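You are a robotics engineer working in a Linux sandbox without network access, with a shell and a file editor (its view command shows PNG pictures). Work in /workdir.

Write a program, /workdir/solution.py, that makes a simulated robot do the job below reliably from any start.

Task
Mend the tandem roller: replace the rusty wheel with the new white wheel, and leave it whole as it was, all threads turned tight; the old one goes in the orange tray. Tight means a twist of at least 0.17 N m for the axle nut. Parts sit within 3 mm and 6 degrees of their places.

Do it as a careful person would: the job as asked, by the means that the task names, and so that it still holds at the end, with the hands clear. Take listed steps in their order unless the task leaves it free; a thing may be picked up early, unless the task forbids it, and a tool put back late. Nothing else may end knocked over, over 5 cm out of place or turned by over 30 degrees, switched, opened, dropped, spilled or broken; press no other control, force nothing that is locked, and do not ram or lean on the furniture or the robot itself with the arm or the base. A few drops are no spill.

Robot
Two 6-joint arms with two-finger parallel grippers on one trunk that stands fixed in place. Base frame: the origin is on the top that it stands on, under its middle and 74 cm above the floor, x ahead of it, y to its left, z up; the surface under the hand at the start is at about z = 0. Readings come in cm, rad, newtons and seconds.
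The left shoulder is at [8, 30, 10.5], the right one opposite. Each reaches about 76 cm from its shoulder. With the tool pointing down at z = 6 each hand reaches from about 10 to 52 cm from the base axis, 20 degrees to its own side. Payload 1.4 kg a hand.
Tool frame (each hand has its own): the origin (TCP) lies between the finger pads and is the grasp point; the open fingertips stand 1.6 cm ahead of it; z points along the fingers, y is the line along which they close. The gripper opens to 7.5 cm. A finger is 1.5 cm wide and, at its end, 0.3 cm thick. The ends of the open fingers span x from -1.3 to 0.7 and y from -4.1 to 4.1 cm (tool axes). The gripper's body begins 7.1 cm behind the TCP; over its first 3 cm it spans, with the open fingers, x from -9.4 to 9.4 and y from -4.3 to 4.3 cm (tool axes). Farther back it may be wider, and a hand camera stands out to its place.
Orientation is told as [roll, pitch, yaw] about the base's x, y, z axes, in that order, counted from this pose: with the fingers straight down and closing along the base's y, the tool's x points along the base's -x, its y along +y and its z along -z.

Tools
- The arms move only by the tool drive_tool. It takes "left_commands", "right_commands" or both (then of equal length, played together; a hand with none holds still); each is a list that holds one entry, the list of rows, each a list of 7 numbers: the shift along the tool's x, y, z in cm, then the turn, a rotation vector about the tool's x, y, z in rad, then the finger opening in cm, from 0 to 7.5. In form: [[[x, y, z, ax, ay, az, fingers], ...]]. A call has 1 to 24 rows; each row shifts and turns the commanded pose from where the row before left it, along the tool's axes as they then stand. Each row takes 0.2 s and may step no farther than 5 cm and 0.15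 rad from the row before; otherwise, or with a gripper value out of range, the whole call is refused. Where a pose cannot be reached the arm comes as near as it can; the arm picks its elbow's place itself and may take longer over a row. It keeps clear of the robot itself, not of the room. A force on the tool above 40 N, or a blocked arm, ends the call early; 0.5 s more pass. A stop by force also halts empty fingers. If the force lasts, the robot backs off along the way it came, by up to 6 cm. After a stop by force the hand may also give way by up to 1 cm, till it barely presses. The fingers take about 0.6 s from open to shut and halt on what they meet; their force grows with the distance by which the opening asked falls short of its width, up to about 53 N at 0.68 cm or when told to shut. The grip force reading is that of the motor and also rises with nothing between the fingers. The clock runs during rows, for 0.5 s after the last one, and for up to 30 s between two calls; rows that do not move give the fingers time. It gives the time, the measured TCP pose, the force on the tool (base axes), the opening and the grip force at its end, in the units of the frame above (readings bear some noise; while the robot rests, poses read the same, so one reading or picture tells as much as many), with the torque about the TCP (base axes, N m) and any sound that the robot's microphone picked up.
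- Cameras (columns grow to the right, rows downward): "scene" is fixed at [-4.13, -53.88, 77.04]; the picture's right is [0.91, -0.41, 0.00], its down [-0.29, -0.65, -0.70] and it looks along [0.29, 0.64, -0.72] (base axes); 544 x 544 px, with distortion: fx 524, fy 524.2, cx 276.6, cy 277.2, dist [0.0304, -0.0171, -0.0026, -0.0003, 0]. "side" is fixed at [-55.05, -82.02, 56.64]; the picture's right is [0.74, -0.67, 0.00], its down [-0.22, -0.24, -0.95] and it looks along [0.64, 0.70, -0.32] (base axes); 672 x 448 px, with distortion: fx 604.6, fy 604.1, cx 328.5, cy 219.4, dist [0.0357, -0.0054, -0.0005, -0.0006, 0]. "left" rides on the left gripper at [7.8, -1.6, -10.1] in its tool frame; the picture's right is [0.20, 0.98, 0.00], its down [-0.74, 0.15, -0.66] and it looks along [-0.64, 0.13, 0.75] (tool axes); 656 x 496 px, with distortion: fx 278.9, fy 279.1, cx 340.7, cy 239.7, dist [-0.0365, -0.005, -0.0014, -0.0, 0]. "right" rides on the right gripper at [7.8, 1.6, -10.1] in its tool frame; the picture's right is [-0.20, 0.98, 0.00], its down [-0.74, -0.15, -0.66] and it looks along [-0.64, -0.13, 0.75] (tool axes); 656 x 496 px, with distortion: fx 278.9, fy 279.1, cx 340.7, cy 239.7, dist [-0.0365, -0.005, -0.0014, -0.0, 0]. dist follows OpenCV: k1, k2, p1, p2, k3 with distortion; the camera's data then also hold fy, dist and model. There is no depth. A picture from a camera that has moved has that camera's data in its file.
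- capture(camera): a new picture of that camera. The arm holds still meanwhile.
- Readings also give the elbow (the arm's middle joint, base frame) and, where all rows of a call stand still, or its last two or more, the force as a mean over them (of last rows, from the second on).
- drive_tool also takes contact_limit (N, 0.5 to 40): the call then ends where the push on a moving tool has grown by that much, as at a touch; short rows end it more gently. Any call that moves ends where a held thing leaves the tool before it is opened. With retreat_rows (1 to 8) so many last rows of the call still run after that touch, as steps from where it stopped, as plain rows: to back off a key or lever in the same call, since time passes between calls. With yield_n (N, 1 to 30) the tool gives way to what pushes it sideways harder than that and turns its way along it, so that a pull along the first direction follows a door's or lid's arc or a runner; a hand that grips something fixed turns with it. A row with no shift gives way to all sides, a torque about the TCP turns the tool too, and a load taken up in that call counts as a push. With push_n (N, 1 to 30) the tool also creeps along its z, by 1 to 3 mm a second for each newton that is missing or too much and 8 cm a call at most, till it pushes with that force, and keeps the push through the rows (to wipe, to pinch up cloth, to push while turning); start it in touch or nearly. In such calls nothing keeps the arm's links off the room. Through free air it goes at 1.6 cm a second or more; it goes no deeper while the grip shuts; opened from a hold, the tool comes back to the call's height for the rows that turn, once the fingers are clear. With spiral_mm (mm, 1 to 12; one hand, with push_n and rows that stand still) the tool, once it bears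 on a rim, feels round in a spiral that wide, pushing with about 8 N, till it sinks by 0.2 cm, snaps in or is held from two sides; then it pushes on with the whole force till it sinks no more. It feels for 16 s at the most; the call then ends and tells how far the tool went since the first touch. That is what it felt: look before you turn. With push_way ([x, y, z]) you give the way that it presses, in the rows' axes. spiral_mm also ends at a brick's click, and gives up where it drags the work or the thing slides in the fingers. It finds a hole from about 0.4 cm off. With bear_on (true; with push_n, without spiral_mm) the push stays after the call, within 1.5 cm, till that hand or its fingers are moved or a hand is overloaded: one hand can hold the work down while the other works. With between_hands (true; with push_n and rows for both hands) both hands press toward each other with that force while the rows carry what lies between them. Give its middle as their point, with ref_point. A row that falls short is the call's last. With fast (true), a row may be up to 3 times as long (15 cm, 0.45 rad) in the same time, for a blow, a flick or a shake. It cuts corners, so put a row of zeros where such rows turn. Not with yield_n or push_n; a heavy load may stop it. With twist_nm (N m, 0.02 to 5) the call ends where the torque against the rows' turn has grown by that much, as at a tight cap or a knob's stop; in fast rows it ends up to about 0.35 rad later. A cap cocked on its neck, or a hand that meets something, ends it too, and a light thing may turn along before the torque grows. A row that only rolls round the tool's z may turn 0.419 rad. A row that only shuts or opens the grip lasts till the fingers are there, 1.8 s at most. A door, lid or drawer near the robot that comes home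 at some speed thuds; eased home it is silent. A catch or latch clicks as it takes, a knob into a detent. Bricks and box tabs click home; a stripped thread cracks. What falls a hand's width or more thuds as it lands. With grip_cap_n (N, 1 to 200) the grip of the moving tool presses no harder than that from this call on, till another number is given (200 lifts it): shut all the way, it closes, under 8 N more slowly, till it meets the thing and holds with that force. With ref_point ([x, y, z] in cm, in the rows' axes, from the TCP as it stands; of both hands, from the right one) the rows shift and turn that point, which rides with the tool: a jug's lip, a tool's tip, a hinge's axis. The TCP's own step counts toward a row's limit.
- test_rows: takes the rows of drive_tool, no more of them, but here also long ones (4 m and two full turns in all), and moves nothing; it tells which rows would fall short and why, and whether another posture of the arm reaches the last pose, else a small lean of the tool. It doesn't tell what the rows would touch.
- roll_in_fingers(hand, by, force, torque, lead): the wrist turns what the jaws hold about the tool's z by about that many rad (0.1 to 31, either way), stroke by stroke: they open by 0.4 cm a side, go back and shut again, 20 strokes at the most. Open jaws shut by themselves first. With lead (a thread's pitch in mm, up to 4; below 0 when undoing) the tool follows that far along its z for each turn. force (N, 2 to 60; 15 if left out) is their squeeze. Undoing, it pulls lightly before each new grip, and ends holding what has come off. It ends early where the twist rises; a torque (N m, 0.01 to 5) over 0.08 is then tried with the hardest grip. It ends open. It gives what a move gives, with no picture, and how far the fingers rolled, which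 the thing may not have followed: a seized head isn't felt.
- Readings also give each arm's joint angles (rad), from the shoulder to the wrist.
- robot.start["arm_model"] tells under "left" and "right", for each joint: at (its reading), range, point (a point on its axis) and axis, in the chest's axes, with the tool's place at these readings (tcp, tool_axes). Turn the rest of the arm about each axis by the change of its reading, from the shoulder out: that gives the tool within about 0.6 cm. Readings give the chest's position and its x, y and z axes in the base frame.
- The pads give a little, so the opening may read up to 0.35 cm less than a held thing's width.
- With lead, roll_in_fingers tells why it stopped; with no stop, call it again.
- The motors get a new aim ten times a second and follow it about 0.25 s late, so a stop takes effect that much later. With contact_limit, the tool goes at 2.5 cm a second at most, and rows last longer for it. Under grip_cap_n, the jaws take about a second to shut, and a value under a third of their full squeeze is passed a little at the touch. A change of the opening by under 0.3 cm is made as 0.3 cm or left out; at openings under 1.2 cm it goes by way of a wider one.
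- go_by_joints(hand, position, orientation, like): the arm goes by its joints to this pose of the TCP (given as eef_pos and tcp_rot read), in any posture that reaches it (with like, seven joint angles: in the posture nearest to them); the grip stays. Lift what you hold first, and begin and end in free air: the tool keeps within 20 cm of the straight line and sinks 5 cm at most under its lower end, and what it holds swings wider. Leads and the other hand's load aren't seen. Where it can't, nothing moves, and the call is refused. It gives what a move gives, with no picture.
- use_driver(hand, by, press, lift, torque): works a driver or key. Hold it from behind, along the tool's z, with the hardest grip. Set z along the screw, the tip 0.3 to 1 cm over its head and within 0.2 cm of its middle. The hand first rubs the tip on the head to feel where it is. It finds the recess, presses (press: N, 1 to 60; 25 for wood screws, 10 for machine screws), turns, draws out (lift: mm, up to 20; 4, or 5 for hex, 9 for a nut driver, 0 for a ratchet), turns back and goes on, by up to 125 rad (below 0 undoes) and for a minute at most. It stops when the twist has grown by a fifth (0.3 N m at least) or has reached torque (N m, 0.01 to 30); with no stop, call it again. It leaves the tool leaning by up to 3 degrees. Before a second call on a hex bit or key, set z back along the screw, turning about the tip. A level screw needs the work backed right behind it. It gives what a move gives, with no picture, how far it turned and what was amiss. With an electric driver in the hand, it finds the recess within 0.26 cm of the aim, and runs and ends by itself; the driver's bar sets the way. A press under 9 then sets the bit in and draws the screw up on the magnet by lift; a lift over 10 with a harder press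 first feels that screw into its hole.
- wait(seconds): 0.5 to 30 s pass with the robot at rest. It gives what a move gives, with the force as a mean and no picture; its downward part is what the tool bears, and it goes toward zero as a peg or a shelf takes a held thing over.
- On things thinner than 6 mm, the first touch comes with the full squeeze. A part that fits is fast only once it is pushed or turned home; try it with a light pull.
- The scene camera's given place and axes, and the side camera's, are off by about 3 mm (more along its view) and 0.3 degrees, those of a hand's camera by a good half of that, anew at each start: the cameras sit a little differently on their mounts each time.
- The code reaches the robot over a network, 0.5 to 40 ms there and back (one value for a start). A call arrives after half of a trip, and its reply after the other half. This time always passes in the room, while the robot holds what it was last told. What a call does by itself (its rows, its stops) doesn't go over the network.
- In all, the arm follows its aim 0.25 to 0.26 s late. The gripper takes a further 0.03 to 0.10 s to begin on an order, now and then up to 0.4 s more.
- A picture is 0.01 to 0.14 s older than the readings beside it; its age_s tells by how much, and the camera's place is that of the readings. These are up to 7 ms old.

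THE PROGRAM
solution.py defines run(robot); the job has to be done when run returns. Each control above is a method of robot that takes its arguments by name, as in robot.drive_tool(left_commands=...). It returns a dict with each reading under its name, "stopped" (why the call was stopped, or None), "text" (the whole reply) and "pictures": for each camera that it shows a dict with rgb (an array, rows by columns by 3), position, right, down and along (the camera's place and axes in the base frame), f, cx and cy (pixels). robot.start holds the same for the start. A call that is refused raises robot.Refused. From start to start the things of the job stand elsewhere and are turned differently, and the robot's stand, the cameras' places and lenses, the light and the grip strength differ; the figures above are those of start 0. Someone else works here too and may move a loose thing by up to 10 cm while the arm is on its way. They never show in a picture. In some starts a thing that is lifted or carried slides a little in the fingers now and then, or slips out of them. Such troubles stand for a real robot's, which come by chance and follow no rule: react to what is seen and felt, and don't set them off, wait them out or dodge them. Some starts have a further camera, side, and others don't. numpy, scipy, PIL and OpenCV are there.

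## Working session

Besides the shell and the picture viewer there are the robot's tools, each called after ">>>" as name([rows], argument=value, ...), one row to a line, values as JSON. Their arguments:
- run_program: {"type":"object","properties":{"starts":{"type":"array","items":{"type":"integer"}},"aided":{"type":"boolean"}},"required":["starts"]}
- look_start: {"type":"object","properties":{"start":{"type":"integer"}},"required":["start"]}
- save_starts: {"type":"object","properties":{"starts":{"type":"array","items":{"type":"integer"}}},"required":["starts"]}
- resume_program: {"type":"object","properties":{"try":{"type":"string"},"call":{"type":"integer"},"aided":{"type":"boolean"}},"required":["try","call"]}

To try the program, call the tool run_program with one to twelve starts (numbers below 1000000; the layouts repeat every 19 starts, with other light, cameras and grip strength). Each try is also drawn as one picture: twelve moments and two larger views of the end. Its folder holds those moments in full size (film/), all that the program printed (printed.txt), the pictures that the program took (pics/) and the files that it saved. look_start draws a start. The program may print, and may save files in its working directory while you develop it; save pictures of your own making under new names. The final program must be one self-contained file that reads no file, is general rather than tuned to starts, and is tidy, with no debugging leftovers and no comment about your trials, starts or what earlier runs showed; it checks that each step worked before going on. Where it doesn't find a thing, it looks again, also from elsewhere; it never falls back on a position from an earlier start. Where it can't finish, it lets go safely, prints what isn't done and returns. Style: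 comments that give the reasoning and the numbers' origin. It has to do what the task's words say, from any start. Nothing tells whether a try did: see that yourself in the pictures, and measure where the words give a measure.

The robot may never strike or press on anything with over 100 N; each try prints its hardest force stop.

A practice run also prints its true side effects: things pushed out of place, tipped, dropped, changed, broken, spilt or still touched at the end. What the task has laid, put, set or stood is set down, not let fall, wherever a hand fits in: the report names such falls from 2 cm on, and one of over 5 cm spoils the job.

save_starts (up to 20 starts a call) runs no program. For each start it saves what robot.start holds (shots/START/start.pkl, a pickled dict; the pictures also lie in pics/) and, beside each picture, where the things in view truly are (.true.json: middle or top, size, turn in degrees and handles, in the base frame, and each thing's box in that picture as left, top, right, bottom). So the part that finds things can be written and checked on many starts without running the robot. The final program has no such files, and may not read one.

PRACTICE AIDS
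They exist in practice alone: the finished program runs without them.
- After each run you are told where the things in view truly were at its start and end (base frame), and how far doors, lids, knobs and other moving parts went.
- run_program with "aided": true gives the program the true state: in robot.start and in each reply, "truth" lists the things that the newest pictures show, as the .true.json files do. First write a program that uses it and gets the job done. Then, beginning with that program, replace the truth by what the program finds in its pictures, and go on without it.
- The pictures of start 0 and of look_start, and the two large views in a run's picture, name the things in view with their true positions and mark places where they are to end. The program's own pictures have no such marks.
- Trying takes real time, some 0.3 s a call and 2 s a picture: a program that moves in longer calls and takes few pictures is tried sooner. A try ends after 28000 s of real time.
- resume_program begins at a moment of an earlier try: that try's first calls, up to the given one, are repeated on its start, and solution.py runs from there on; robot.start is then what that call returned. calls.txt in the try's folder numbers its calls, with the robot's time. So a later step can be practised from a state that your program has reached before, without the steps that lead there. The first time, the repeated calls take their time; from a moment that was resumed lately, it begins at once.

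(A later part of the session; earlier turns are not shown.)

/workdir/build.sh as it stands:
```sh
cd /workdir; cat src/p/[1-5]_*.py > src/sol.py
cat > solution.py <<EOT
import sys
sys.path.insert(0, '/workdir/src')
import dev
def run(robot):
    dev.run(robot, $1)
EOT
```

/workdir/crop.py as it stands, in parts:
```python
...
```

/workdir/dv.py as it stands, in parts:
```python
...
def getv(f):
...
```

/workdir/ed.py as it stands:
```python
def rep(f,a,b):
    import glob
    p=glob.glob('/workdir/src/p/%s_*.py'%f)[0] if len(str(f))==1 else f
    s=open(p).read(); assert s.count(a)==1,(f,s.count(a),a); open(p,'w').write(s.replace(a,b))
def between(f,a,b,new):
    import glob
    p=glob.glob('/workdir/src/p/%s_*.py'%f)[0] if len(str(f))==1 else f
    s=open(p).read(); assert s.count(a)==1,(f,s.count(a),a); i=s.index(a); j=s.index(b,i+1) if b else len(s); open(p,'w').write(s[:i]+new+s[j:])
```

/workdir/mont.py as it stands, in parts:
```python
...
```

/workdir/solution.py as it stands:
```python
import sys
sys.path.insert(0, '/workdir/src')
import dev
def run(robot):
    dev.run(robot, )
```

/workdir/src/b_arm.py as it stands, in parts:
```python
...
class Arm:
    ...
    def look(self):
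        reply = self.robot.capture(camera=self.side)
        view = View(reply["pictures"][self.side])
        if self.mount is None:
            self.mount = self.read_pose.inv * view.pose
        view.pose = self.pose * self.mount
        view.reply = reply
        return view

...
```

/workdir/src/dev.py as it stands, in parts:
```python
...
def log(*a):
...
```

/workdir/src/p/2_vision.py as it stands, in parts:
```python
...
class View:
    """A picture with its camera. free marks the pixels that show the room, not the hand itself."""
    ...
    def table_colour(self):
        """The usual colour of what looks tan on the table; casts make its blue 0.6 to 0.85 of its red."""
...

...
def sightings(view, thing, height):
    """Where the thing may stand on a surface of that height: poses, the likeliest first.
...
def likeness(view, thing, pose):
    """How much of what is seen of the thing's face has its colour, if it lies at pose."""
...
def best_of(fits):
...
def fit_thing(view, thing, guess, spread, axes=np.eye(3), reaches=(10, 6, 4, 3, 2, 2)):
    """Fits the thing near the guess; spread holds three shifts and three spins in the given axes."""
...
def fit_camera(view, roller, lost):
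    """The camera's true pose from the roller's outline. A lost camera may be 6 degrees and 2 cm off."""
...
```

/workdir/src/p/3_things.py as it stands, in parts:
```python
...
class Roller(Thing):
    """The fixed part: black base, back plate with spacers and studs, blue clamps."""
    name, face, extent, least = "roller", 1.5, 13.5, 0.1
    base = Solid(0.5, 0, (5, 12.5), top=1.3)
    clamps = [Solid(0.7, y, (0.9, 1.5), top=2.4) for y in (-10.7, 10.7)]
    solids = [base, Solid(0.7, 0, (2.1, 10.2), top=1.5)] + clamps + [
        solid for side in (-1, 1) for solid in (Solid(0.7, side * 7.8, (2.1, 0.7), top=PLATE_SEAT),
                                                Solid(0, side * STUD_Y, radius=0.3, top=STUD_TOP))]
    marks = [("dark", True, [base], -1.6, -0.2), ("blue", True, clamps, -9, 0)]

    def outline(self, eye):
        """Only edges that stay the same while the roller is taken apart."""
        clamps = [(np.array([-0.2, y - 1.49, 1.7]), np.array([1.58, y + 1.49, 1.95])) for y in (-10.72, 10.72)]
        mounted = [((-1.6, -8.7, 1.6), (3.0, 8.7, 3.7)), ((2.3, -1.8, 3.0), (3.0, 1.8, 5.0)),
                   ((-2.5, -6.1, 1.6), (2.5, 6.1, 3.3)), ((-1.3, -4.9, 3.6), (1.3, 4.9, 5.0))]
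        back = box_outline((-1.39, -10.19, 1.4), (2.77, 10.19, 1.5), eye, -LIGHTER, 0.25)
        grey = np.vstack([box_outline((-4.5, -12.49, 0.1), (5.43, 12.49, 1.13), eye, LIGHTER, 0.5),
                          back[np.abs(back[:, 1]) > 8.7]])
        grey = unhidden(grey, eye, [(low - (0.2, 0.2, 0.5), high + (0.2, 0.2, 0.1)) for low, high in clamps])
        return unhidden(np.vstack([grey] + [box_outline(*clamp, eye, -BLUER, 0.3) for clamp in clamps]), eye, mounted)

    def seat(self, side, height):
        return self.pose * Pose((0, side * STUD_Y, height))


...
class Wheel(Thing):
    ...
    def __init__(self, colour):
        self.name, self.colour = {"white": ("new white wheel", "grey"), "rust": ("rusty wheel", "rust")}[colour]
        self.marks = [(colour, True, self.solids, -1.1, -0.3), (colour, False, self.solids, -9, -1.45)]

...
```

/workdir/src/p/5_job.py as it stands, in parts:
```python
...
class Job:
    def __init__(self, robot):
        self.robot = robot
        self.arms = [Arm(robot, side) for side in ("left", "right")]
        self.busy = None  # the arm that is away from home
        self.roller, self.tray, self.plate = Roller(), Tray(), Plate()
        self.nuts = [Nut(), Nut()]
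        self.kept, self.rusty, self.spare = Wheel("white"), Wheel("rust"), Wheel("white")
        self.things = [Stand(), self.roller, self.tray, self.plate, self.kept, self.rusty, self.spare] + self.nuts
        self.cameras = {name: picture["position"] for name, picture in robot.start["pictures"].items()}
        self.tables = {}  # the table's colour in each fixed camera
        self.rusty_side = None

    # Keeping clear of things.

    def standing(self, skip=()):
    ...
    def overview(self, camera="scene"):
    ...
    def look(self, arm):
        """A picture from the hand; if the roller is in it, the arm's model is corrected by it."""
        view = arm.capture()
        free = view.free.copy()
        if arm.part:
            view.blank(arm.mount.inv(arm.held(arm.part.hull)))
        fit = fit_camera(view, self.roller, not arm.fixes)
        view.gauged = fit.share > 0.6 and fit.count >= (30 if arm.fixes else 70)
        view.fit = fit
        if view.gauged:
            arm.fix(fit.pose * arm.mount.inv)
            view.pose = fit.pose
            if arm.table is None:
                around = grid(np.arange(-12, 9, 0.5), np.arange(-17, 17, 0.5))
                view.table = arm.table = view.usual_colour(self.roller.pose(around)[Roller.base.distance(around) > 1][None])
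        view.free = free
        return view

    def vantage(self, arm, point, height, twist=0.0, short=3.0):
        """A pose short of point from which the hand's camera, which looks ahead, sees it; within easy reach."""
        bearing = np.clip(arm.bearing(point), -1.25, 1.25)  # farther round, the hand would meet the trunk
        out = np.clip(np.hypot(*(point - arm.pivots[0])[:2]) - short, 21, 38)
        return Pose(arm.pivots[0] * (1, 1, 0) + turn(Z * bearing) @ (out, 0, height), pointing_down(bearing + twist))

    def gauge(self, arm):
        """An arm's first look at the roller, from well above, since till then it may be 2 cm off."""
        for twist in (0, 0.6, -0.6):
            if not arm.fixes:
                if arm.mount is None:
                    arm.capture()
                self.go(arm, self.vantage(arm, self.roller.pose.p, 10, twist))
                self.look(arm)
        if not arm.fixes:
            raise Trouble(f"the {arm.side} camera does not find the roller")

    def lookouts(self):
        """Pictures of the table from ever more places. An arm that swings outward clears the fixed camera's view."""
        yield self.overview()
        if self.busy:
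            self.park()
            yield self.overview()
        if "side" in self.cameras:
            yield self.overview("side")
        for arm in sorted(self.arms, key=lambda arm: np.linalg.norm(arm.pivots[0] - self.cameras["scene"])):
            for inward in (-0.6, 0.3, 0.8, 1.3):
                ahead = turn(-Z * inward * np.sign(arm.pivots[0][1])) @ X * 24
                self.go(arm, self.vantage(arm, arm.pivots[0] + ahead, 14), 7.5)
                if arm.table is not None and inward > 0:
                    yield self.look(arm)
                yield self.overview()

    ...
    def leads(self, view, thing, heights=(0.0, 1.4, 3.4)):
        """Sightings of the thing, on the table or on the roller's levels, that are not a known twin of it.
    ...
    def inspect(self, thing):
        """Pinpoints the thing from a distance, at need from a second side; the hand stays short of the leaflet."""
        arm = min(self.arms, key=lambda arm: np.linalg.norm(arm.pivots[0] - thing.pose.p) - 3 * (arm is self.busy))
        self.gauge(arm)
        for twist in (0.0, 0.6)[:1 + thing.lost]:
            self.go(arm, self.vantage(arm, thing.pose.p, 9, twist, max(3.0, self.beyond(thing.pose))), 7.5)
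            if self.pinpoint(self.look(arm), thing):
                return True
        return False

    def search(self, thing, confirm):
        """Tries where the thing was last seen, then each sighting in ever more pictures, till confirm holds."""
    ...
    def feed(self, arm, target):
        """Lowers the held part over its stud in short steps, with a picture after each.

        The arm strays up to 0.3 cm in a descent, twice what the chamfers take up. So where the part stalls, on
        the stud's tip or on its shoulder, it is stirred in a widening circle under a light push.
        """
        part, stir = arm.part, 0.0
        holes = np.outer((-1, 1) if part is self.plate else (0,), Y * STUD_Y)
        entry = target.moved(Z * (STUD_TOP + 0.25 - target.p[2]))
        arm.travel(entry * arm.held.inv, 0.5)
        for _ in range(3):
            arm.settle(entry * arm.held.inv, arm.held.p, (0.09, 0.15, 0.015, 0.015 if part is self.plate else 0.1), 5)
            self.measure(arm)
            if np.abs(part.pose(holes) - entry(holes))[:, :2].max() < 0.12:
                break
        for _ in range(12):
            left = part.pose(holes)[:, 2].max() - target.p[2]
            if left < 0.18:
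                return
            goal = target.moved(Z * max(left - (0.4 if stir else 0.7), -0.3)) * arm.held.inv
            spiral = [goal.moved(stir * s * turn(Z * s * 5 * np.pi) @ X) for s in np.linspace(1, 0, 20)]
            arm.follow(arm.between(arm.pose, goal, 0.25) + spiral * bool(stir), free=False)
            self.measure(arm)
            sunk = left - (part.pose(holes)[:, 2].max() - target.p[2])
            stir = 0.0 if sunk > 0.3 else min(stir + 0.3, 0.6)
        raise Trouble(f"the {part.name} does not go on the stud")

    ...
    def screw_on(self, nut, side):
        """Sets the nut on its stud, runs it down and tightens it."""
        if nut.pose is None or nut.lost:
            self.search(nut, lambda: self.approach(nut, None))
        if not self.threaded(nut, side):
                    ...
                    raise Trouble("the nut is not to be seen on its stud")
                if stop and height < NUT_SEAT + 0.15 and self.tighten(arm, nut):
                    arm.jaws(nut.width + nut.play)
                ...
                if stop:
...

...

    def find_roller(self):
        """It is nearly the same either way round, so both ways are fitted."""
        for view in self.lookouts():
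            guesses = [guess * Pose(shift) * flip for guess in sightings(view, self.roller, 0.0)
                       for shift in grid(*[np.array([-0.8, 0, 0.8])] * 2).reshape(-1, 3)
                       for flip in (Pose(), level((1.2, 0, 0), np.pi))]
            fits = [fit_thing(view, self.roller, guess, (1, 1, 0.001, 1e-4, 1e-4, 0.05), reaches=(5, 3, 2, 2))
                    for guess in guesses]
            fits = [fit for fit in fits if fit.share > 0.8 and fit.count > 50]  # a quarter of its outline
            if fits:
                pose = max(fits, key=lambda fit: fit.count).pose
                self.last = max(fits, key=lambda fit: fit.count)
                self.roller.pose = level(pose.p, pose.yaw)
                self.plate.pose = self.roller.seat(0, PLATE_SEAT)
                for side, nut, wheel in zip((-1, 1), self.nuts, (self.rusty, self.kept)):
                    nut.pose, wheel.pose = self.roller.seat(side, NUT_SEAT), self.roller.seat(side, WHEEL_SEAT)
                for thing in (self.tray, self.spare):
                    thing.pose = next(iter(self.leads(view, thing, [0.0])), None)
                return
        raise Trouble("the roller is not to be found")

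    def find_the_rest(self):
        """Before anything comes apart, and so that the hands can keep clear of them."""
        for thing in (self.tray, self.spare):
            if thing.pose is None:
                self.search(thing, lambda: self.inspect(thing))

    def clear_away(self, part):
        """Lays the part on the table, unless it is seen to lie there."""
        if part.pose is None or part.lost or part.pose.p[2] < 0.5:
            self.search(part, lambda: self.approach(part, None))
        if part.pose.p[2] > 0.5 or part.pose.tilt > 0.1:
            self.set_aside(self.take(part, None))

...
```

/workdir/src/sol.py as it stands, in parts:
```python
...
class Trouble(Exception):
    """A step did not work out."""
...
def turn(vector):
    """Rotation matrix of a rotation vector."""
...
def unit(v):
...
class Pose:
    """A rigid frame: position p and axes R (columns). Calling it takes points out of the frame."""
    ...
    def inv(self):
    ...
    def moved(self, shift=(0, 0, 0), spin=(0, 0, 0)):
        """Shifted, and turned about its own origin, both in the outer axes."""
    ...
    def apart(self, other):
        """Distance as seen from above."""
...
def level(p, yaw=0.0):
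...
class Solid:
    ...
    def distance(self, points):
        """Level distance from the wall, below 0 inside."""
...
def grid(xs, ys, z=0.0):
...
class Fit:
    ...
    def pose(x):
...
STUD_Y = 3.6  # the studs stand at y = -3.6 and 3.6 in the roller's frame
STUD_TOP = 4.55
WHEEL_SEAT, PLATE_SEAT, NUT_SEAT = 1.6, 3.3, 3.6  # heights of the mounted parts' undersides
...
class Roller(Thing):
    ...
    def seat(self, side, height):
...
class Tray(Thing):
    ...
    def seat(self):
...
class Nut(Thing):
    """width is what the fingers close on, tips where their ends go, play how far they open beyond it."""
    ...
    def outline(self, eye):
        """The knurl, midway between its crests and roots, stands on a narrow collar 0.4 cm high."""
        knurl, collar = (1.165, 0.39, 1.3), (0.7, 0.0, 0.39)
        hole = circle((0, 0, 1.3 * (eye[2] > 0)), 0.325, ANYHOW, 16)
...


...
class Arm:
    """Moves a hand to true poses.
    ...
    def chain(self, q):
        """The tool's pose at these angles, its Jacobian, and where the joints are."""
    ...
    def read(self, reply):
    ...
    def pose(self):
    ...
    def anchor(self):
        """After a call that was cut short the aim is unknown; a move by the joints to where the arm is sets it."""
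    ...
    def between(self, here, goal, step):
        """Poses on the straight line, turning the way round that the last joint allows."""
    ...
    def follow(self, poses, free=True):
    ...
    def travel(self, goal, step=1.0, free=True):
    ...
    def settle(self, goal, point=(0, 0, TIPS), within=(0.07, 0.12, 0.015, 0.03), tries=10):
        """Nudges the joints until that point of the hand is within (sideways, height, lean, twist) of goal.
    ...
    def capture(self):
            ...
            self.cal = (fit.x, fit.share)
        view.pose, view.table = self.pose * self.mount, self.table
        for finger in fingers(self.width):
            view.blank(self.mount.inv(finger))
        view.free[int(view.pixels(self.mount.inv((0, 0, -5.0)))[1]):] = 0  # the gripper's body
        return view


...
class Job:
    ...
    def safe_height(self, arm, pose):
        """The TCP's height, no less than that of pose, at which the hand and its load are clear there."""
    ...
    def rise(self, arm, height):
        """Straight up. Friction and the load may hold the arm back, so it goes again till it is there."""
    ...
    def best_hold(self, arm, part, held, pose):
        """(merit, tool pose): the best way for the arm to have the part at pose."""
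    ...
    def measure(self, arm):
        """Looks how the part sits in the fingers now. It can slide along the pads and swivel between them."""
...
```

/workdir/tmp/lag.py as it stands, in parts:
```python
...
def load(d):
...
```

```bash
cd /workdir && grep -l "spiral_mm" runs/*/calls.txt src/*.py *.py 2>/dev/null | head; sed -n '/STEP 7/,/Trouble/p' runs/026_start12/log.txt | grep -v "look " | cut -c1-175 | sed 's/new white wheel/W/' | tail -26
```

```text
[151 330s]    seen5 W 81 0.92 [-15.09  -2.11   0.1 ] tilt 0.2 yaw -0.0 1.0 true [-15.   -2.1   0. ] tilt 0 yaw 7.0
[151 330s] go left [-15.09  -2.11   1.9 ] -60 tilt 0
[153 333s]    seen1 W 83 0.94 [-15.05  -2.08   0.07] tilt 0.6 yaw 0.0 1.0 true [-15.   -2.1   0. ] tilt 0 yaw 7.0
[154 335s]    travel [-15.05  -2.08   1.87] -> [-15.01  -1.96   1.6 ] yaw -60 tilt 0.2 w 6.29 g 0.1 F [-0.4, 0.4, 1.3] T -0.02
[156 336s]    settle 0.37 calls 2
[157 337s]    jaws 3.8 [-15.02  -2.04   1.86] yaw -60 tilt 0.4 w 4.66 g 44.9 F [2.3, -3.8, 0.1] T 0.01
[158 338s]    travel [-15.02  -2.04   3.01] -> [-14.81  -2.33   3.09] yaw -60 tilt 1.4 w 4.66 g 44.8 F [0.6, 0.5, -3.3] T -0.08
[159 338s]    held W 73 0.83 [-14.79  -2.37   1.3 ] tilt 0.7 yaw -60.2 [ 0.   -0.    1.79] x [ 0.01 -0.   -0.   -0.    0.01  0.  ] true [-14.8  -2.4   1.2] tilt 
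[159 338s] go left [-0.01 -3.58  3.39] -60 tilt 1
[161 341s]    held W 65 0.74 [ 0.3  -3.82  5.8 ] tilt 0.6 yaw -60.1 [-0.08  0.01  1.86] x [-0.08  0.01  0.07  0.    0.01 -0.  ] true [ 0.3 -3.7  5.9] tilt 1 yaw 
[162 343s]    travel [-0.07 -3.5   6.65] -> [-0.06 -3.51  6.41] yaw -60 tilt 1.5 w 4.66 g 44.7 F [0.0, 0.4, 0.5] T -0.05
[167 346s]    settle 1.43 calls 5
[168 346s]    held W 71 0.81 [-0.05 -3.64  4.45] tilt 2.7 yaw -59.1 [-0.18  0.01  1.93] x [-0.1   0.   -0.42  0.   -0.05 -0.  ] true [-0.1 -3.5  4.6] tilt 1 yaw 
[170 348s]    held W 78 0.89 [ 0.34 -3.94  4.42] tilt 1.3 yaw -59.5 [-0.12  0.    1.88] x [ 0.06 -0.01 -0.05  0.    0.01  0.  ] true [ 0.3 -3.8  4.6] tilt 1 yaw 
[173 354s]    held W 80 0.91 [ 0.04 -3.39  3.6 ] tilt 1.1 yaw -59.7 [-0.06 -0.01  1.83] x [ 0.06 -0.01 -0.05  0.    0.01  0.  ] true [ 0.1 -3.4  3.6] tilt 2 yaw 
[175 355s]    held W 83 0.94 [ 0.02 -3.38  3.25] tilt 0.2 yaw -59.8 [-0.01 -0.02  1.77] x [ 0.04 -0.01 -0.06  0.    0.   -0.  ] true [ 0.1 -3.3  3.3] tilt 1 yaw 
[177 357s]    held W 82 0.93 [ 0.01 -3.36  3.28] tilt 0.3 yaw -60.0 [ 0.01 -0.02  1.75] x [ 0.02 -0.01 -0.02  0.    0.   -0.  ] true [ 0.1 -3.3  3.3] tilt 0 yaw 
[180 363s]    held W 79 0.9 [ 0.13 -3.48  3.29] tilt 0.4 yaw -59.9 [ 0.02 -0.03  1.73] x [ 0.01 -0.   -0.02 -0.    0.    0.  ] true [ 0.2 -3.5  3.3] tilt 0 yaw 8
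[183 369s]    held W 80 0.91 [ 0.15 -3.53  3.29] tilt 0.6 yaw -59.8 [ 0.02 -0.03  1.74] x [ 0. -0.  0.  0.  0. -0.] true [ 0.2 -3.5  3.3] tilt 1 yaw 8.0
[186 374s]    held W 76 0.86 [ 0.18 -3.51  3.31] tilt 0.6 yaw -59.9 [ 0.03 -0.03  1.73] x [ 0.01 -0.   -0.01  0.    0.   -0.  ] true [ 0.2 -3.5  3.3] tilt 1 yaw 
[189 380s]    held W 78 0.89 [ 0.18 -3.58  3.29] tilt 0.9 yaw -60.0 [ 0.01 -0.03  1.75] x [-0.02  0.    0.02  0.   -0.   -0.  ] true [ 0.2 -3.6  3.3] tilt 1 yaw 
[192 386s]    held W 77 0.88 [ 0.17 -3.51  3.3 ] tilt 0.7 yaw -59.7 [ 0.03 -0.03  1.73] x [ 0.02 -0.   -0.02 -0.    0.    0.  ] true [ 0.2 -3.5  3.3] tilt 1 yaw 
[195 392s]    held W 77 0.88 [ 0.17 -3.57  3.29] tilt 0.6 yaw -59.8 [ 0.02 -0.03  1.73] x [-0.  0.  0.  0. -0. -0.] true [ 0.2 -3.5  3.3] tilt 1 yaw 8.0
[198 398s]    held W 78 0.89 [ 0.19 -3.54  3.31] tilt 0.7 yaw -59.9 [ 0.03 -0.03  1.73] x [ 0.01 -0.   -0.01 -0.    0.    0.  ] true [ 0.3 -3.5  3.3] tilt 1 yaw 
[201 404s]    held W 78 0.89 [ 0.14 -3.5   3.31] tilt 0.8 yaw -59.6 [ 0.04 -0.03  1.71] x [ 0.01 -0.   -0.01 -0.    0.    0.  ] true [ 0.2 -3.5  3.3] tilt 1 yaw 
[201 404s] PRINT Trouble: the W does not go on the stud.
```

```bash
cd /workdir && cat > tmp/bias.py <<'E'
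import sys,re,glob,numpy as np,collections
np.set_printoptions(precision=2,suppress=True,linewidth=200)
for d in sorted(sum((glob.glob(g) for g in sys.argv[1:]),[])):
    G=collections.OrderedDict(); step=None
    for l in open(d+'/log.txt'):
        m=re.search(r'STEP (\d+) (.*) real',l)
        if m: step=m.group(2)
        m=re.search(r'look (\w+) (\d+) .* yaw (-?\d+)',l)
        if m: look=m.groups()
        m=re.search(r'held (.*?) \d+ [\d.]+ \[(.*?)\].*true \[(.*?)\]',l)
        if m and step and ('tighten' in step or 'on' in step.split() or 'back' in step):
            e,t=(np.array(x.split(),float) for x in m.groups()[1:])
            if abs(t[0])<1 and 1.5<t[2]<5.1: G.setdefault((step,look[0]),[]).append((e-t,look))
    for k,v in G.items(): print(d[5:],k[0][-10:],k[1],len(v),np.median([x[0] for x in v],0),v[-1][1][1:])
E
python tmp/bias.py 'runs/026_*' 'runs/023_start11' 'runs/019_*'
```

```text
019_start0 w wheel on left 7 [-0.02 -0.06  0.01] ('88', '60')
019_start0 plate back left 4 [ 0.03 -0.02 -0.04] ('66', '-90')
019_start0  first nut left 3 [ 0.04  0.   -0.07] ('134', '-45')
019_start0 second nut left 6 [-0.05 -0.14 -0.15] ('79', '-136')
019_start2 w wheel on right 5 [-0.07  0.02  0.05] ('107', '60')
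019_start2 plate back right 3 [ 0.01  0.   -0.01] ('67', '89')
019_start2  first nut right 3 [ 0.01  0.04 -0.1 ] ('69', '105')
019_start2 second nut left 2 [ 0.06 -0.09 -0.17] ('73', '-90')
019_start4 w wheel on left 7 [-0.01 -0.07 -0.06] ('72', '-60')
019_start4 plate back left 3 [0.01 0.04 0.04] ('67', '-90')
019_start4  first nut left 2 [ 0.1  -0.01 -0.17] ('149', '-30')
019_start4 second nut left 2 [ 0.12  0.02 -0.16] ('149', '-14')
019_start5 w wheel on left 6 [-0.01 -0.02  0.03] ('71', '-60')
019_start5 plate back right 3 [-0.07 -0.01 -0.02] ('68', '90')
019_start5  first nut right 7 [ 0.09 -0.03 -0.14] ('153', '-15')
019_start5 second nut left 8 [ 0.06 -0.13 -0.1 ] ('73', '-90')
019_start6 w wheel on right 7 [-0.02 -0.01  0.03] ('107', '60')
019_start6 plate back left 4 [-0.03  0.01  0.12] ('63', '-90')
019_start6  first nut left 5 [ 0.11 -0.05 -0.16] ('136', '-46')
019_start6 second nut left 3 [ 0.01  0.03 -0.08] ('155', '0')
019_start7 w wheel on right 23 [ 0.03 -0.04  0.05] ('90', '105')
019_start7 plate back right 4 [ 0.03 -0.07  0.03] ('66', '90')
019_start7  first nut left 5 [ 0.11 -0.07 -0.17] ('144', '-45')
019_start7 second nut left 4 [ 0.06  0.02 -0.06] ('130', '60')
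023_start11 w wheel on left 6 [-0.07  0.01 -0.04] ('74', '-60')
023_start11 plate back left 3 [-0.07 -0.03 -0.01] ('66', '-90')
023_start11  first nut left 5 [ 0.06 -0.05 -0.11] ('151', '-30')
023_start11 second nut left 5 [ 0.05  0.   -0.11] ('113', '-45')
026_start10 w wheel on left 5 [ 0.02 -0.06 -0.07] ('65', '-105')
026_start10 plate back left 5 [-0.02 -0.03 -0.01] ('67', '-90')
026_start10  first nut left 2 [ 0.04  0.02 -0.06] ('150', '-30')
026_start10 second nut left 3 [ 0.05 -0.07 -0.09] ('69', '-105')
026_start12 w wheel on left 20 [-0.05 -0.01 -0.01] ('66', '-105')
026_start12 plate back left 3 [0.01 0.07 0.05] ('67', '-90')
026_start12  first nut left 3 [ 0.03  0.02 -0.04] ('152', '-29')
026_start12 second nut left 1 [ 0.06 -0.01 -0.09] ('150', '-15')
026_start8 w wheel on left 6 [ 0.02 -0.04  0.  ] ('91', '60')
026_start8 plate back left 4 [-0.03 -0.01 -0.01] ('67', '-90')
026_start8  first nut left 2 [ 0.06 -0.03 -0.11] ('138', '-45')
026_start8 second nut left 2 [-0.01  0.04 -0.04] ('136', '31')
026_start9 w wheel on left 6 [0.   0.01 0.02] ('102', '60')
026_start9 plate back left 8 [0.01 0.16 0.13] ('66', '-90')
026_start9  first nut left 2 [ 0.08 -0.08 -0.18] ('143', '-44')
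026_start9 second nut left 4 [-0.1  -0.2  -0.21] ('80', '-135')
026_start9 second nut right 3 [ 0.06  0.02 -0.11] ('141', '45')
```

```bash
cd /workdir && cat > tmp/stiff.py <<'E'
import sys; sys.path.insert(0,'/workdir')
from dv import *
class R: pass
for d in ['026_start12','026_start9','026_start8','026_start10']:
    r=R(); r.start=pickle.load(open(f'runs/{d}/start.pkl','rb')); A={s:Arm(r,s) for s in ('left','right')}
    f=open(f'runs/{d}/calls.pkl','rb'); C=[]
    while True:
        try: C.append(pickle.load(f))
        except EOFError: break
    D={'left':[],'right':[]}
    for c,nx in zip(C,C[1:]):
        if c['k']!='drive_tool' or c['r']['stopped']: continue
        s='left' if 'left_commands' in c['kw'] else 'right'; a=A[s]; a.read(c['r'])
        J=a.chain(a.q)[1].copy(); J[:3]/=100
        tau=J.T@np.r_[c['r'][s+'_wrist_force'],c['r'][s+'_wrist_torque']]
        D[s].append(np.r_[nx['aim'][s]-a.q,tau])
    for s in D:
        M=np.array(D[s])
        if len(M)<30: continue
        print(d,s,len(M),'K',np.array([-np.polyfit(M[:,j],M[:,6+j],1)[0] for j in range(6)]),'corr',np.array([np.corrcoef(M[:,j],M[:,6+j])[0,1] for j in range(6)]))
E
python tmp/stiff.py
```

```text
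026_start12 left 270 K [ 27.57  11.74  66.66 -20.77   4.14  -0.04] corr [-0.53 -0.28 -0.86  0.35 -0.27  0.01]
026_start9 left 169 K [ 32.07   1.79  70.8  -38.66   3.42  -1.17] corr [-0.52 -0.04 -0.8   0.51 -0.22  0.14]
026_start9 right 131 K [ 34.86   4.68  65.12 -46.26   3.31  -0.83] corr [-0.53 -0.1  -0.81  0.57 -0.18  0.11]
026_start8 left 166 K [ 36.56   7.08  65.75 -33.71   2.33   1.37] corr [-0.54 -0.16 -0.77  0.42 -0.1  -0.17]
026_start8 right 98 K [ 44.67   2.71  72.21 -43.76   0.7   -1.3 ] corr [-0.64 -0.06 -0.83  0.52 -0.03  0.17]
026_start10 left 256 K [ 26.1    5.81  57.49 -35.41   4.94  -1.46] corr [-0.35 -0.12 -0.79  0.47 -0.26  0.16]
```

```bash
cd /workdir && cat > src/exp.py <<'E'
from sol import *
import dev, pickle, traceback
def load(job, f):
    r = pickle.load(open('/workdir/runs/' + f, 'rb')); old = pickle.loads(r['job'])
    spy = job.robot; job.__dict__.update(old.__dict__); job.robot = spy
    for a in job.arms: a.robot = spy
    dev.G['O'] = r['O']
def feed(self, arm, target, method, err):
    part, stir = arm.part, 0.0
    holes = np.outer((-1, 1) if part is self.plate else (0,), Y * STUD_Y)
    entry = target.moved(Z * (STUD_TOP + 0.3 - target.p[2]) + err)
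    arm.travel(entry * arm.held.inv, 0.5)
    arm.settle(entry * arm.held.inv, arm.held.p, (0.09, 0.15, 0.015, 0.1), 3)
    self.measure(arm); bias = np.zeros(3); stirs = 0
    for k in range(9):
        left = part.pose(holes)[:, 2].max() - target.p[2]
        off = (part.pose.p - target.p) * (1, 1, 0)
        if left < 0.1 and np.linalg.norm(off) < 0.2: return f'ok stirs {stirs}'
        stirs += bool(stir)
        if stir and method == 'builtin':
            r = self.robot.drive_tool(**{arm.side + '_commands': [[[0.] * 6 + [arm.opening]] * 2]}, push_n=8, spiral_mm=4)
            dev.log('builtin', r['stopped'], [l for l in r['text'].split('\n') if 'spiral' in l or 'felt' in l or 'sank' in l]); arm.read(r); arm.anchor()
        else:
            bias = np.clip(bias - off, -0.6, 0.6) if stir and method == 'bias' else bias * 0
            goal = target.moved(bias + err * (k == 0) + Z * max(left - (0.4 if stir else 0.7), -0.3)) * arm.held.inv
            spiral = [goal.moved(stir * s * turn(Z * s * 5 * np.pi) @ X) for s in np.linspace(1, 0, 20)]
            arm.follow(arm.between(arm.pose, goal, 0.25) + spiral * bool(stir), free=False)
        self.measure(arm)
        sunk = left - (part.pose(holes)[:, 2].max() - target.p[2])
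        stir = 0.0 if sunk > (0.3 if k else 0.45) else min(stir + 0.3, 0.6)
    return f'FAIL stirs {stirs}'
def feeding(f, side, z):
    def go(job):
        try:
            load(job, f); arm = job.busy; rng = np.random.default_rng(1)
            target = job.best_hold(arm, arm.part, arm.held, job.roller.seat(side, z))[1] * arm.held
            for k in range(12):
                method = ['builtin', 'bias', 'plain'][k % 3]; err = 0.25 * turn(Z * (k // 3) * 1.6) @ X; t = job.robot.t
                res = feed(job, arm, target, method, err)
                dev.log('RESULT', method, res, round(job.robot.t - t))
                job.rise(arm, job.safe_height(arm, arm.pose)); job.measure(arm)
        except Exception: dev.log(traceback.format_exc())
    return go
E
python - <<'E'
from ed import *
rep(3,'knurl, collar = (1.165,','knurl, collar = (1.153,')
E
sh build.sh "only=__import__('exp').feeding('026_start12/v0161_left.pkl', -1, 1.6)"; ls runs/026_start12/v0161*; sed -n 161,162p runs/026_start12/calls.txt | cut -c1-100
```

```text
runs/026_start12/v0161_left.pkl
161 341.2 s capture
162 342.8 s drive_tool
```

>>> resume_program(try="026_start12", call=161, aided=true)

```text
start 12: the program ran to its end; ended at 691 s after 229 calls; force stops 0; side effects: td wheel1 is still touched; picture: runs/030_start12/film.png
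truly, at the start (base frame, cm): white wheel middle [32.8, 14.6, 2.4], turned -90.0 degrees; white wheel middle [17.8, 8.9, 0.8], turned 7.0 degrees; side plate middle [33.5, 11.0, 4.1], turned -90.0 degrees; axle nut middle [32.8, 14.6, 4.2], turned -90.0 degrees; axle nut middle [32.8, 7.4, 4.2], turned -90.0 degrees; rusty wheel middle [32.8, 7.4, 2.4], turned -90.0 degrees; orange tray top [32.8, -12.5, 0.4], turned -90.0 degrees; plate gasket middle [35.8, -33.5, 2.0], turned 0.0 degrees; leaflet middle [52.4, 20.5, 13.3], turned -75.0 degrees; parts board middle [33.8, -36.5, 0.9], turned -90.0 degrees; backplate middle [35.8, -40.7, 2.1], turned 0.0 degrees; plate nut middle [22.0, -30.7, 1.5], turned -90.0 degrees; orange tray middle [32.8, -12.5, 1.5], turned -90.0 degrees; plate nut middle [22.0, -36.3, 1.5], turned -90.0 degrees; thumb turn middle [22.0, -42.1, 1.9], turned -90.0 degrees; door offcut middle [37.8, -59.0, 3.2], turned -90.0 degrees
truly, at the end (base frame, cm): white wheel middle [32.8, 14.6, 2.4], turned -90.0 degrees; white wheel middle [32.9, 7.3, 6.5], turned 8.0 degrees; side plate middle [20.8, -5.5, 0.8], turned -90.0 degrees; axle nut middle [24.5, 15.6, 0.7], turned -11.0 degrees; axle nut middle [24.6, 9.6, 0.7], turned -36.0 degrees; rusty wheel middle [32.5, -12.7, 1.2], turned -120.0 degrees; orange tray top [32.8, -12.5, 0.4], turned -90.0 degrees; plate gasket middle [35.8, -33.5, 2.0], turned 0.0 degrees; parts board middle [33.8, -36.5, 0.9], turned -90.0 degrees; backplate middle [35.8, -40.7, 2.1], turned 0.0 degrees; orange tray middle [32.8, -12.5, 1.5], turned -90.0 degrees; plate nut middle [22.0, -30.7, 1.5], turned -90.0 degrees; plate nut middle [22.0, -36.3, 1.5], turned -90.0 degrees; leaflet middle [52.4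, 20.5, 13.3], turned -75.0 degrees; thumb turn middle [22.0, -42.1, 1.9], turned -90.0 degrees; door offcut middle [37.8, -59.0, 3.2], turned -90.0 degrees
```

```bash
cd /workdir; d=$(ls -d runs/027*); grep -E "RESULT|builtin|Error|Trouble" $d/log.txt | cut -c1-260; sh build.sh "only=__import__('exp').feeding('026_start9/v0309_left.pkl', -1, 4.2)"
```

```text
ls: cannot access 'runs/027*': No such file or directory
grep: /log.txt: No such file or directory
```

```bash
cd /workdir && d=runs/030_start12; grep -E "RESULT|builtin|Error|Trouble" $d/log.txt | cut -c1-250
```

```text
[12 366s] builtin None []
[15 384s] builtin None []
[18 403s] builtin None []
[21 421s] builtin None []
[24 440s] builtin None []
[27 458s] builtin None []
[29 459s] RESULT builtin FAIL stirs 6 118
[44 469s] RESULT bias ok stirs 0 9
[58 480s] RESULT plain ok stirs 0 8
[66 502s] builtin None []
[69 521s] builtin None []
[72 539s] builtin None []
[75 558s] builtin None []
[78 566s] builtin stopped in row 2 (left hand): it sank and bears again, or is held from two sides; the commanded pose is now the measured one ['stopped in row 2 (left hand): it sank and bears again, or is held from two sides; the commanded pose is n
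[82 568s] RESULT builtin ok stirs 5 87
[96 579s] RESULT bias ok stirs 0 8
[115 592s] RESULT plain ok stirs 0 12
[130 604s] RESULT builtin ok stirs 0 9
[149 621s] RESULT bias ok stirs 1 16
[175 651s] RESULT plain ok stirs 3 28
[190 662s] RESULT builtin ok stirs 0 9
[208 675s] RESULT bias ok stirs 0 11
[227 689s] RESULT plain ok stirs 0 12
```

```bash
cd /workdir && cat > tmp/nutz.py <<'E'
import sys; sys.path.insert(0,'/workdir')
from dv import *
D={'held':[],'seated':[],'table':[]}
for f in sorted(glob.glob('runs/026_start[891]*/v*t.pkl')+glob.glob('runs/019_start[025]/v*t.pkl'))[::2]:
    v=getv(f); job=v.job; a=v.arm
    if not v.r['truth'] or not a.fixes: continue
    for n in job.nuts:
        if n.pose is None: continue
        pose=a.pose*a.held if a.part is n else n.pose
        if np.linalg.norm(v.pose.p-pose.p)>17.5 or pose.apart(a.pose)>1.5: continue
        c=[t for t in v.r['truth'] if t['name']=='axle nut' and 'centre' in t and np.hypot(*(v.O(np.array(t['centre'])-v.r['O'])-pose.p)[:2])<.7 and t['tilt']<3]
        if not c: continue
        if a.part is n: v.free=v.whole
        x=fit_thing(v,n,pose,(.3,.3,.3,.02,.02,.01))
        if x.share<.7: continue
        t=v.O(np.array(c[0]['centre'])-v.r['O']); e=x.pose(Z*.65)-t; h=unit((t-v.pose.p)*(1,1,0))
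        k='held' if a.part is n else 'seated' if abs(c[0]['foot_top_z'][0]-3.6)<.01 else 'table' if t[2]<1 else None
        if k: D[k].append([e@h,e@np.cross(Z,h),e[2],x.pose.p[2]-c[0]['foot_top_z'][0],x.share])
for k,d in D.items(): print(k,len(d),'mean',np.mean(d,0),'sd',np.std(d,0),'min',np.min(d,0),'max',np.max(d,0))
E
python tmp/nutz.py
```

```text
held 57 mean [ 0.02  0.   -0.03 -0.01  0.94] sd [0.06 0.04 0.07 0.07 0.04] min [-0.13 -0.11 -0.21 -0.18  0.82] max [0.18 0.1  0.09 0.14 1.  ]
seated 22 mean [-0.02 -0.01  0.05  0.04  1.  ] sd [0.03 0.02 0.05 0.04 0.  ] min [-0.07 -0.08 -0.06 -0.07  0.98] max [0.07 0.02 0.11 0.13 1.  ]
table 20 mean [-0.01 -0.    0.01  0.06  1.  ] sd [0.04 0.05 0.03 0.03 0.  ] min [-0.08 -0.07 -0.06 -0.01  0.98] max [0.06 0.08 0.06 0.11 1.  ]
```

```bash
cd /workdir && python - <<'E'
from ed import *
rep(3,'knurl, collar = (1.153,','knurl, collar = (1.157,')
rep(5,'if stop and height < NUT_SEAT + 0.15 and','if stop and height < NUT_SEAT + 0.2 and')
between(5,'''        The arm strays up to 0.3 cm in a descent''','''        part, stir = arm.part''','''        The arm strays up to 0.3 cm in a descent, twice what the chamfers take up. So where the part stalls, on
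        the stud's tip or on its shoulder, it is stirred under a light push, in a spiral that closes on the stud.
        The push itself bends the arm aside, so each spiral is aimed off by what the last one missed.
        """
''')
rep(5,'part, stir = arm.part, 0.0','part, stir, lead = arm.part, 0.0, np.zeros(3)')
between(5,'''            left = part.pose(holes)[:, 2].max() - target.p[2]
            if left''','''            spiral = [''','''            left, aside = part.pose(holes)[:, 2].max() - target.p[2], (part.pose.p - target.p) * (1, 1, 0)
            if left < (0.2 if stir > 0.3 else 0.1) and np.linalg.norm(aside) < 0.25:  # heights are seen to 0.1 cm
                return
            lead = np.clip(lead - aside, -0.6, 0.6) * bool(stir)
            goal = target.moved(lead + Z * max(left - (0.4 if stir else 0.7), -0.3)) * arm.held.inv
''')
rep(4,'''        view.pose, view.table = self.pose * self.mount, self.table
''','''        view.pose = self.pose * self.mount
''')
rep(4,'''# the gripper's body
        return view''','''# the gripper's body
        view.table = view.table_colour() if self.table is None else self.table
        return view''')
rep(5,'''            view.pose = fit.pose
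            if arm.table is None:
                around = grid(np.arange(-12, 9, 0.5), np.arange(-17, 17, 0.5))
                view.table = arm.table = view.usual_colour(self.roller.pose(around)[Roller.base.distance(around) > 1][None])
''','''            view.pose, arm.table = fit.pose, view.table
''')
rep(5,'''        """Pictures of the table from ever more places. An arm that swings outward clears the fixed camera's view."""''',
'''        """Pictures of the table from ever more places. An arm that swings also uncovers what it hid."""''')
between(5,'''            for inward in (-0.6''','''                yield self.overview()

    def beyond''','''            for inward in (0.7, 1.25, 0.15, -0.4):
                ahead = turn(-Z * inward * np.sign(arm.pivots[0][1])) @ X * 24
                self.go(arm, self.vantage(arm, arm.pivots[0] + ahead, 14), 7.5)
                yield self.look(arm) if self.roller.pose else arm.capture()
''')
between(5,'''    def find_roller(self):''','''    def find_the_rest''','''    def find_roller(self):
        for view in self.lookouts():
            # A fixed camera's tilt is known well, that of a hand's camera only to some degrees.
            sag, tilt, reaches = (0.5, 0.08, (12, 8, 5, 3, 2, 2)) if view.pose.p[2] < 40 else (1e-3, 1e-4, (5, 3, 2, 2))
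            guesses = [guess * Pose(shift) * flip for guess in sightings(view, self.roller, 0.0)
                       for shift in grid(*[np.array([-0.8, 0, 0.8])] * 2).reshape(-1, 3) for flip in Roller.flips]
            fits = [fit_thing(view, self.roller, guess, (1, 1, sag, tilt, tilt, 0.05), reaches=reaches) for guess in guesses]
            best = self.last = best_of(fit for fit in fits if fit.share > 0.8 and fit.count > 50)  # a quarter of its outline
            if best and self.confirm_roller(level(best.pose.p * (1, 1, 0), best.pose.yaw)):
                self.plate.pose = self.roller.seat(0, PLATE_SEAT)
                for side, nut, wheel in zip((-1, 1), self.nuts, (self.rusty, self.kept)):
                    nut.pose, wheel.pose = self.roller.seat(side, NUT_SEAT), self.roller.seat(side, WHEEL_SEAT)
                for thing in (self.tray, self.spare):
                    thing.pose = next(iter(self.leads(view, thing, [0.0])), None)
                return
        raise Trouble("the roller is not to be found")

    def confirm_roller(self, pose):
        """Its outline is nearly the same either way round; the nuts, seen from close by, tell which is right."""
        arm = self.nearest_arm(pose(Y * STUD_Y))
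        self.go(arm, self.vantage(arm, pose.p, 10))
        view, options = arm.capture(), []
        read = view.pose
        for flip in Roller.flips:
            self.roller.pose, view.pose = pose * flip, read
            view.pose = fit_camera(view, self.roller, True).pose
            brass = min(likeness(view, Nut(), self.roller.seat(side, NUT_SEAT)) for side in (-1, 1))
            options.append((brass, self.roller.pose))
        brass, pose = max(options, key=lambda option: option[0])
        self.roller.pose = pose if brass > 0.6 else None
        return brass > 0.6

''')
rep(3,'''    marks = [("dark", True, [base]''','''    flips = [Pose(), level((1.2, 0, 0), np.pi)]  # turned round, its outline comes to lie nearly on itself
    marks = [("dark", True, [base]''')
rep(5,'''        arm = min(self.arms, key=lambda arm: np.linalg.norm(arm.pivots[0] - thing.pose.p) - 3 * (arm is self.busy))
        self.gauge(arm)''','''        arm = self.nearest_arm(thing.pose.p)
        self.gauge(arm)''')
rep(5,'''    def vantage(self''','''    def nearest_arm(self, point):
        return min(self.arms, key=lambda arm: np.linalg.norm(arm.pivots[0] - point) - 3 * (arm is self.busy))

    def vantage(self''')
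rep(5,'''                if arm.mount is None:
                    arm.capture()
''','')
rep(5,'''        self.rusty_side = None
''','''        self.rusty_side = None
        for arm in self.arms:  # at the start the open fingers stand out against the bare table
            arm.capture()
''')
E
sh build.sh ""
cat > tmp/one.py <<'E'
import sys; sys.path.insert(0,'/workdir')
from dv import *
import time
for d in sorted(glob.glob('runs/019_*')+glob.glob('runs/026_*'))[::2]:
  for side in ('left','right'):
    for f in sorted(glob.glob(f'{d}/v*_{side}.pkl'))[:1]:
        v=getv(f); job=v.job; true=job.roller.pose
        if job.nuts[1].pose is None or job.nuts[1].pose.p[2]<3: 
            both=False
        else: both=True
        read=View(v.r['pictures'][side]).pose; v.pose=read; v.table=v.table_colour()
        res=[]
        class A:
            def capture(s): v.pose=read; return v
        job.nearest_arm=lambda p: A(); job.go=lambda *a: None; job.vantage=lambda *a: None
        job.lookouts=lambda: [v]; job.leads=lambda *a: []
        t=time.time(); cf=job.confirm_roller; job.confirm_roller=lambda p: (res.append((true.inv(p.p)[:2],round(np.degrees(p.yaw)),job.last.count)),False)[1]
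        try: job.find_roller()
        except Trouble: pass
        t=time.time()-t; br=[]
        for flip in Roller.flips:
            job.roller.pose=true*flip; v.pose=read; x=fit_camera(v,job.roller,True); v.pose=x.pose
            br.append((round(x.share,2),np.array([likeness(v,Nut(),job.roller.seat(s,NUT_SEAT)) for s in (-1,1)])))
        print(f[5:],res,f'{t:.0f}s',both,*br)
E
python tmp/one.py | sed 's/np.float64//g; s/np.int64//g; s/array//g'
```

```text
019_start0/v0004_left.pkl [(([-0.08,  1.21]), 1, (145))] 2s True ((0.96), ([0.98, 0.96])) ((0.73), ([0.67, 0.63]))
019_start0/v0072_right.pkl [(([-0.05,  1.67]), -2, (149))] 2s False ((0.99), ([0.98, 0.  ])) ((0.79), ([0.  , 0.62]))
019_start4/v0004_left.pkl [(([ 0.3 , -1.66]), -2, (133))] 2s True ((0.95), ([0.95, 0.96])) ((0.72), ([0.6, 0.6]))
019_start4/v0104_right.pkl [(([-0.18,  1.93]), 0, (88))] 2s False ((0.98), ([0., 0.])) ((0.55), ([0., 0.]))
019_start6/v0004_left.pkl [(([0.37, 0.12]), -1, (144))] 2s True ((0.96), ([0.98, 0.98])) ((0.75), ([0.62, 0.62]))
019_start6/v0049_right.pkl [(([ 0.34, -0.42]), -2, (134))] 2s False ((0.96), ([0.98, 0.  ])) ((0.76), ([0.  , 0.67]))
026_start10/v0005_left.pkl [(([-0.24, -0.69]), -2, (139))] 2s True ((0.93), ([0.98, 0.98])) ((0.71), ([0.69, 0.65]))
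026_start10/v0016_right.pkl [(([ 0.24, -0.17]), 0, (101))] 2s True ((0.93), ([1., 1.])) ((0.74), ([0.69, 0.73]))
026_start8/v0013_left.pkl [(([ 0.47, -1.52]), -1, (141))] 2s True ((0.96), ([0.98, 0.98])) ((0.75), ([0.6 , 0.58]))
026_start8/v0005_right.pkl [(([ 0.1 , -1.66]), 0, (140))] 2s True ((0.95), ([0.98, 1.  ])) ((0.54), ([0.62, 0.48]))
```

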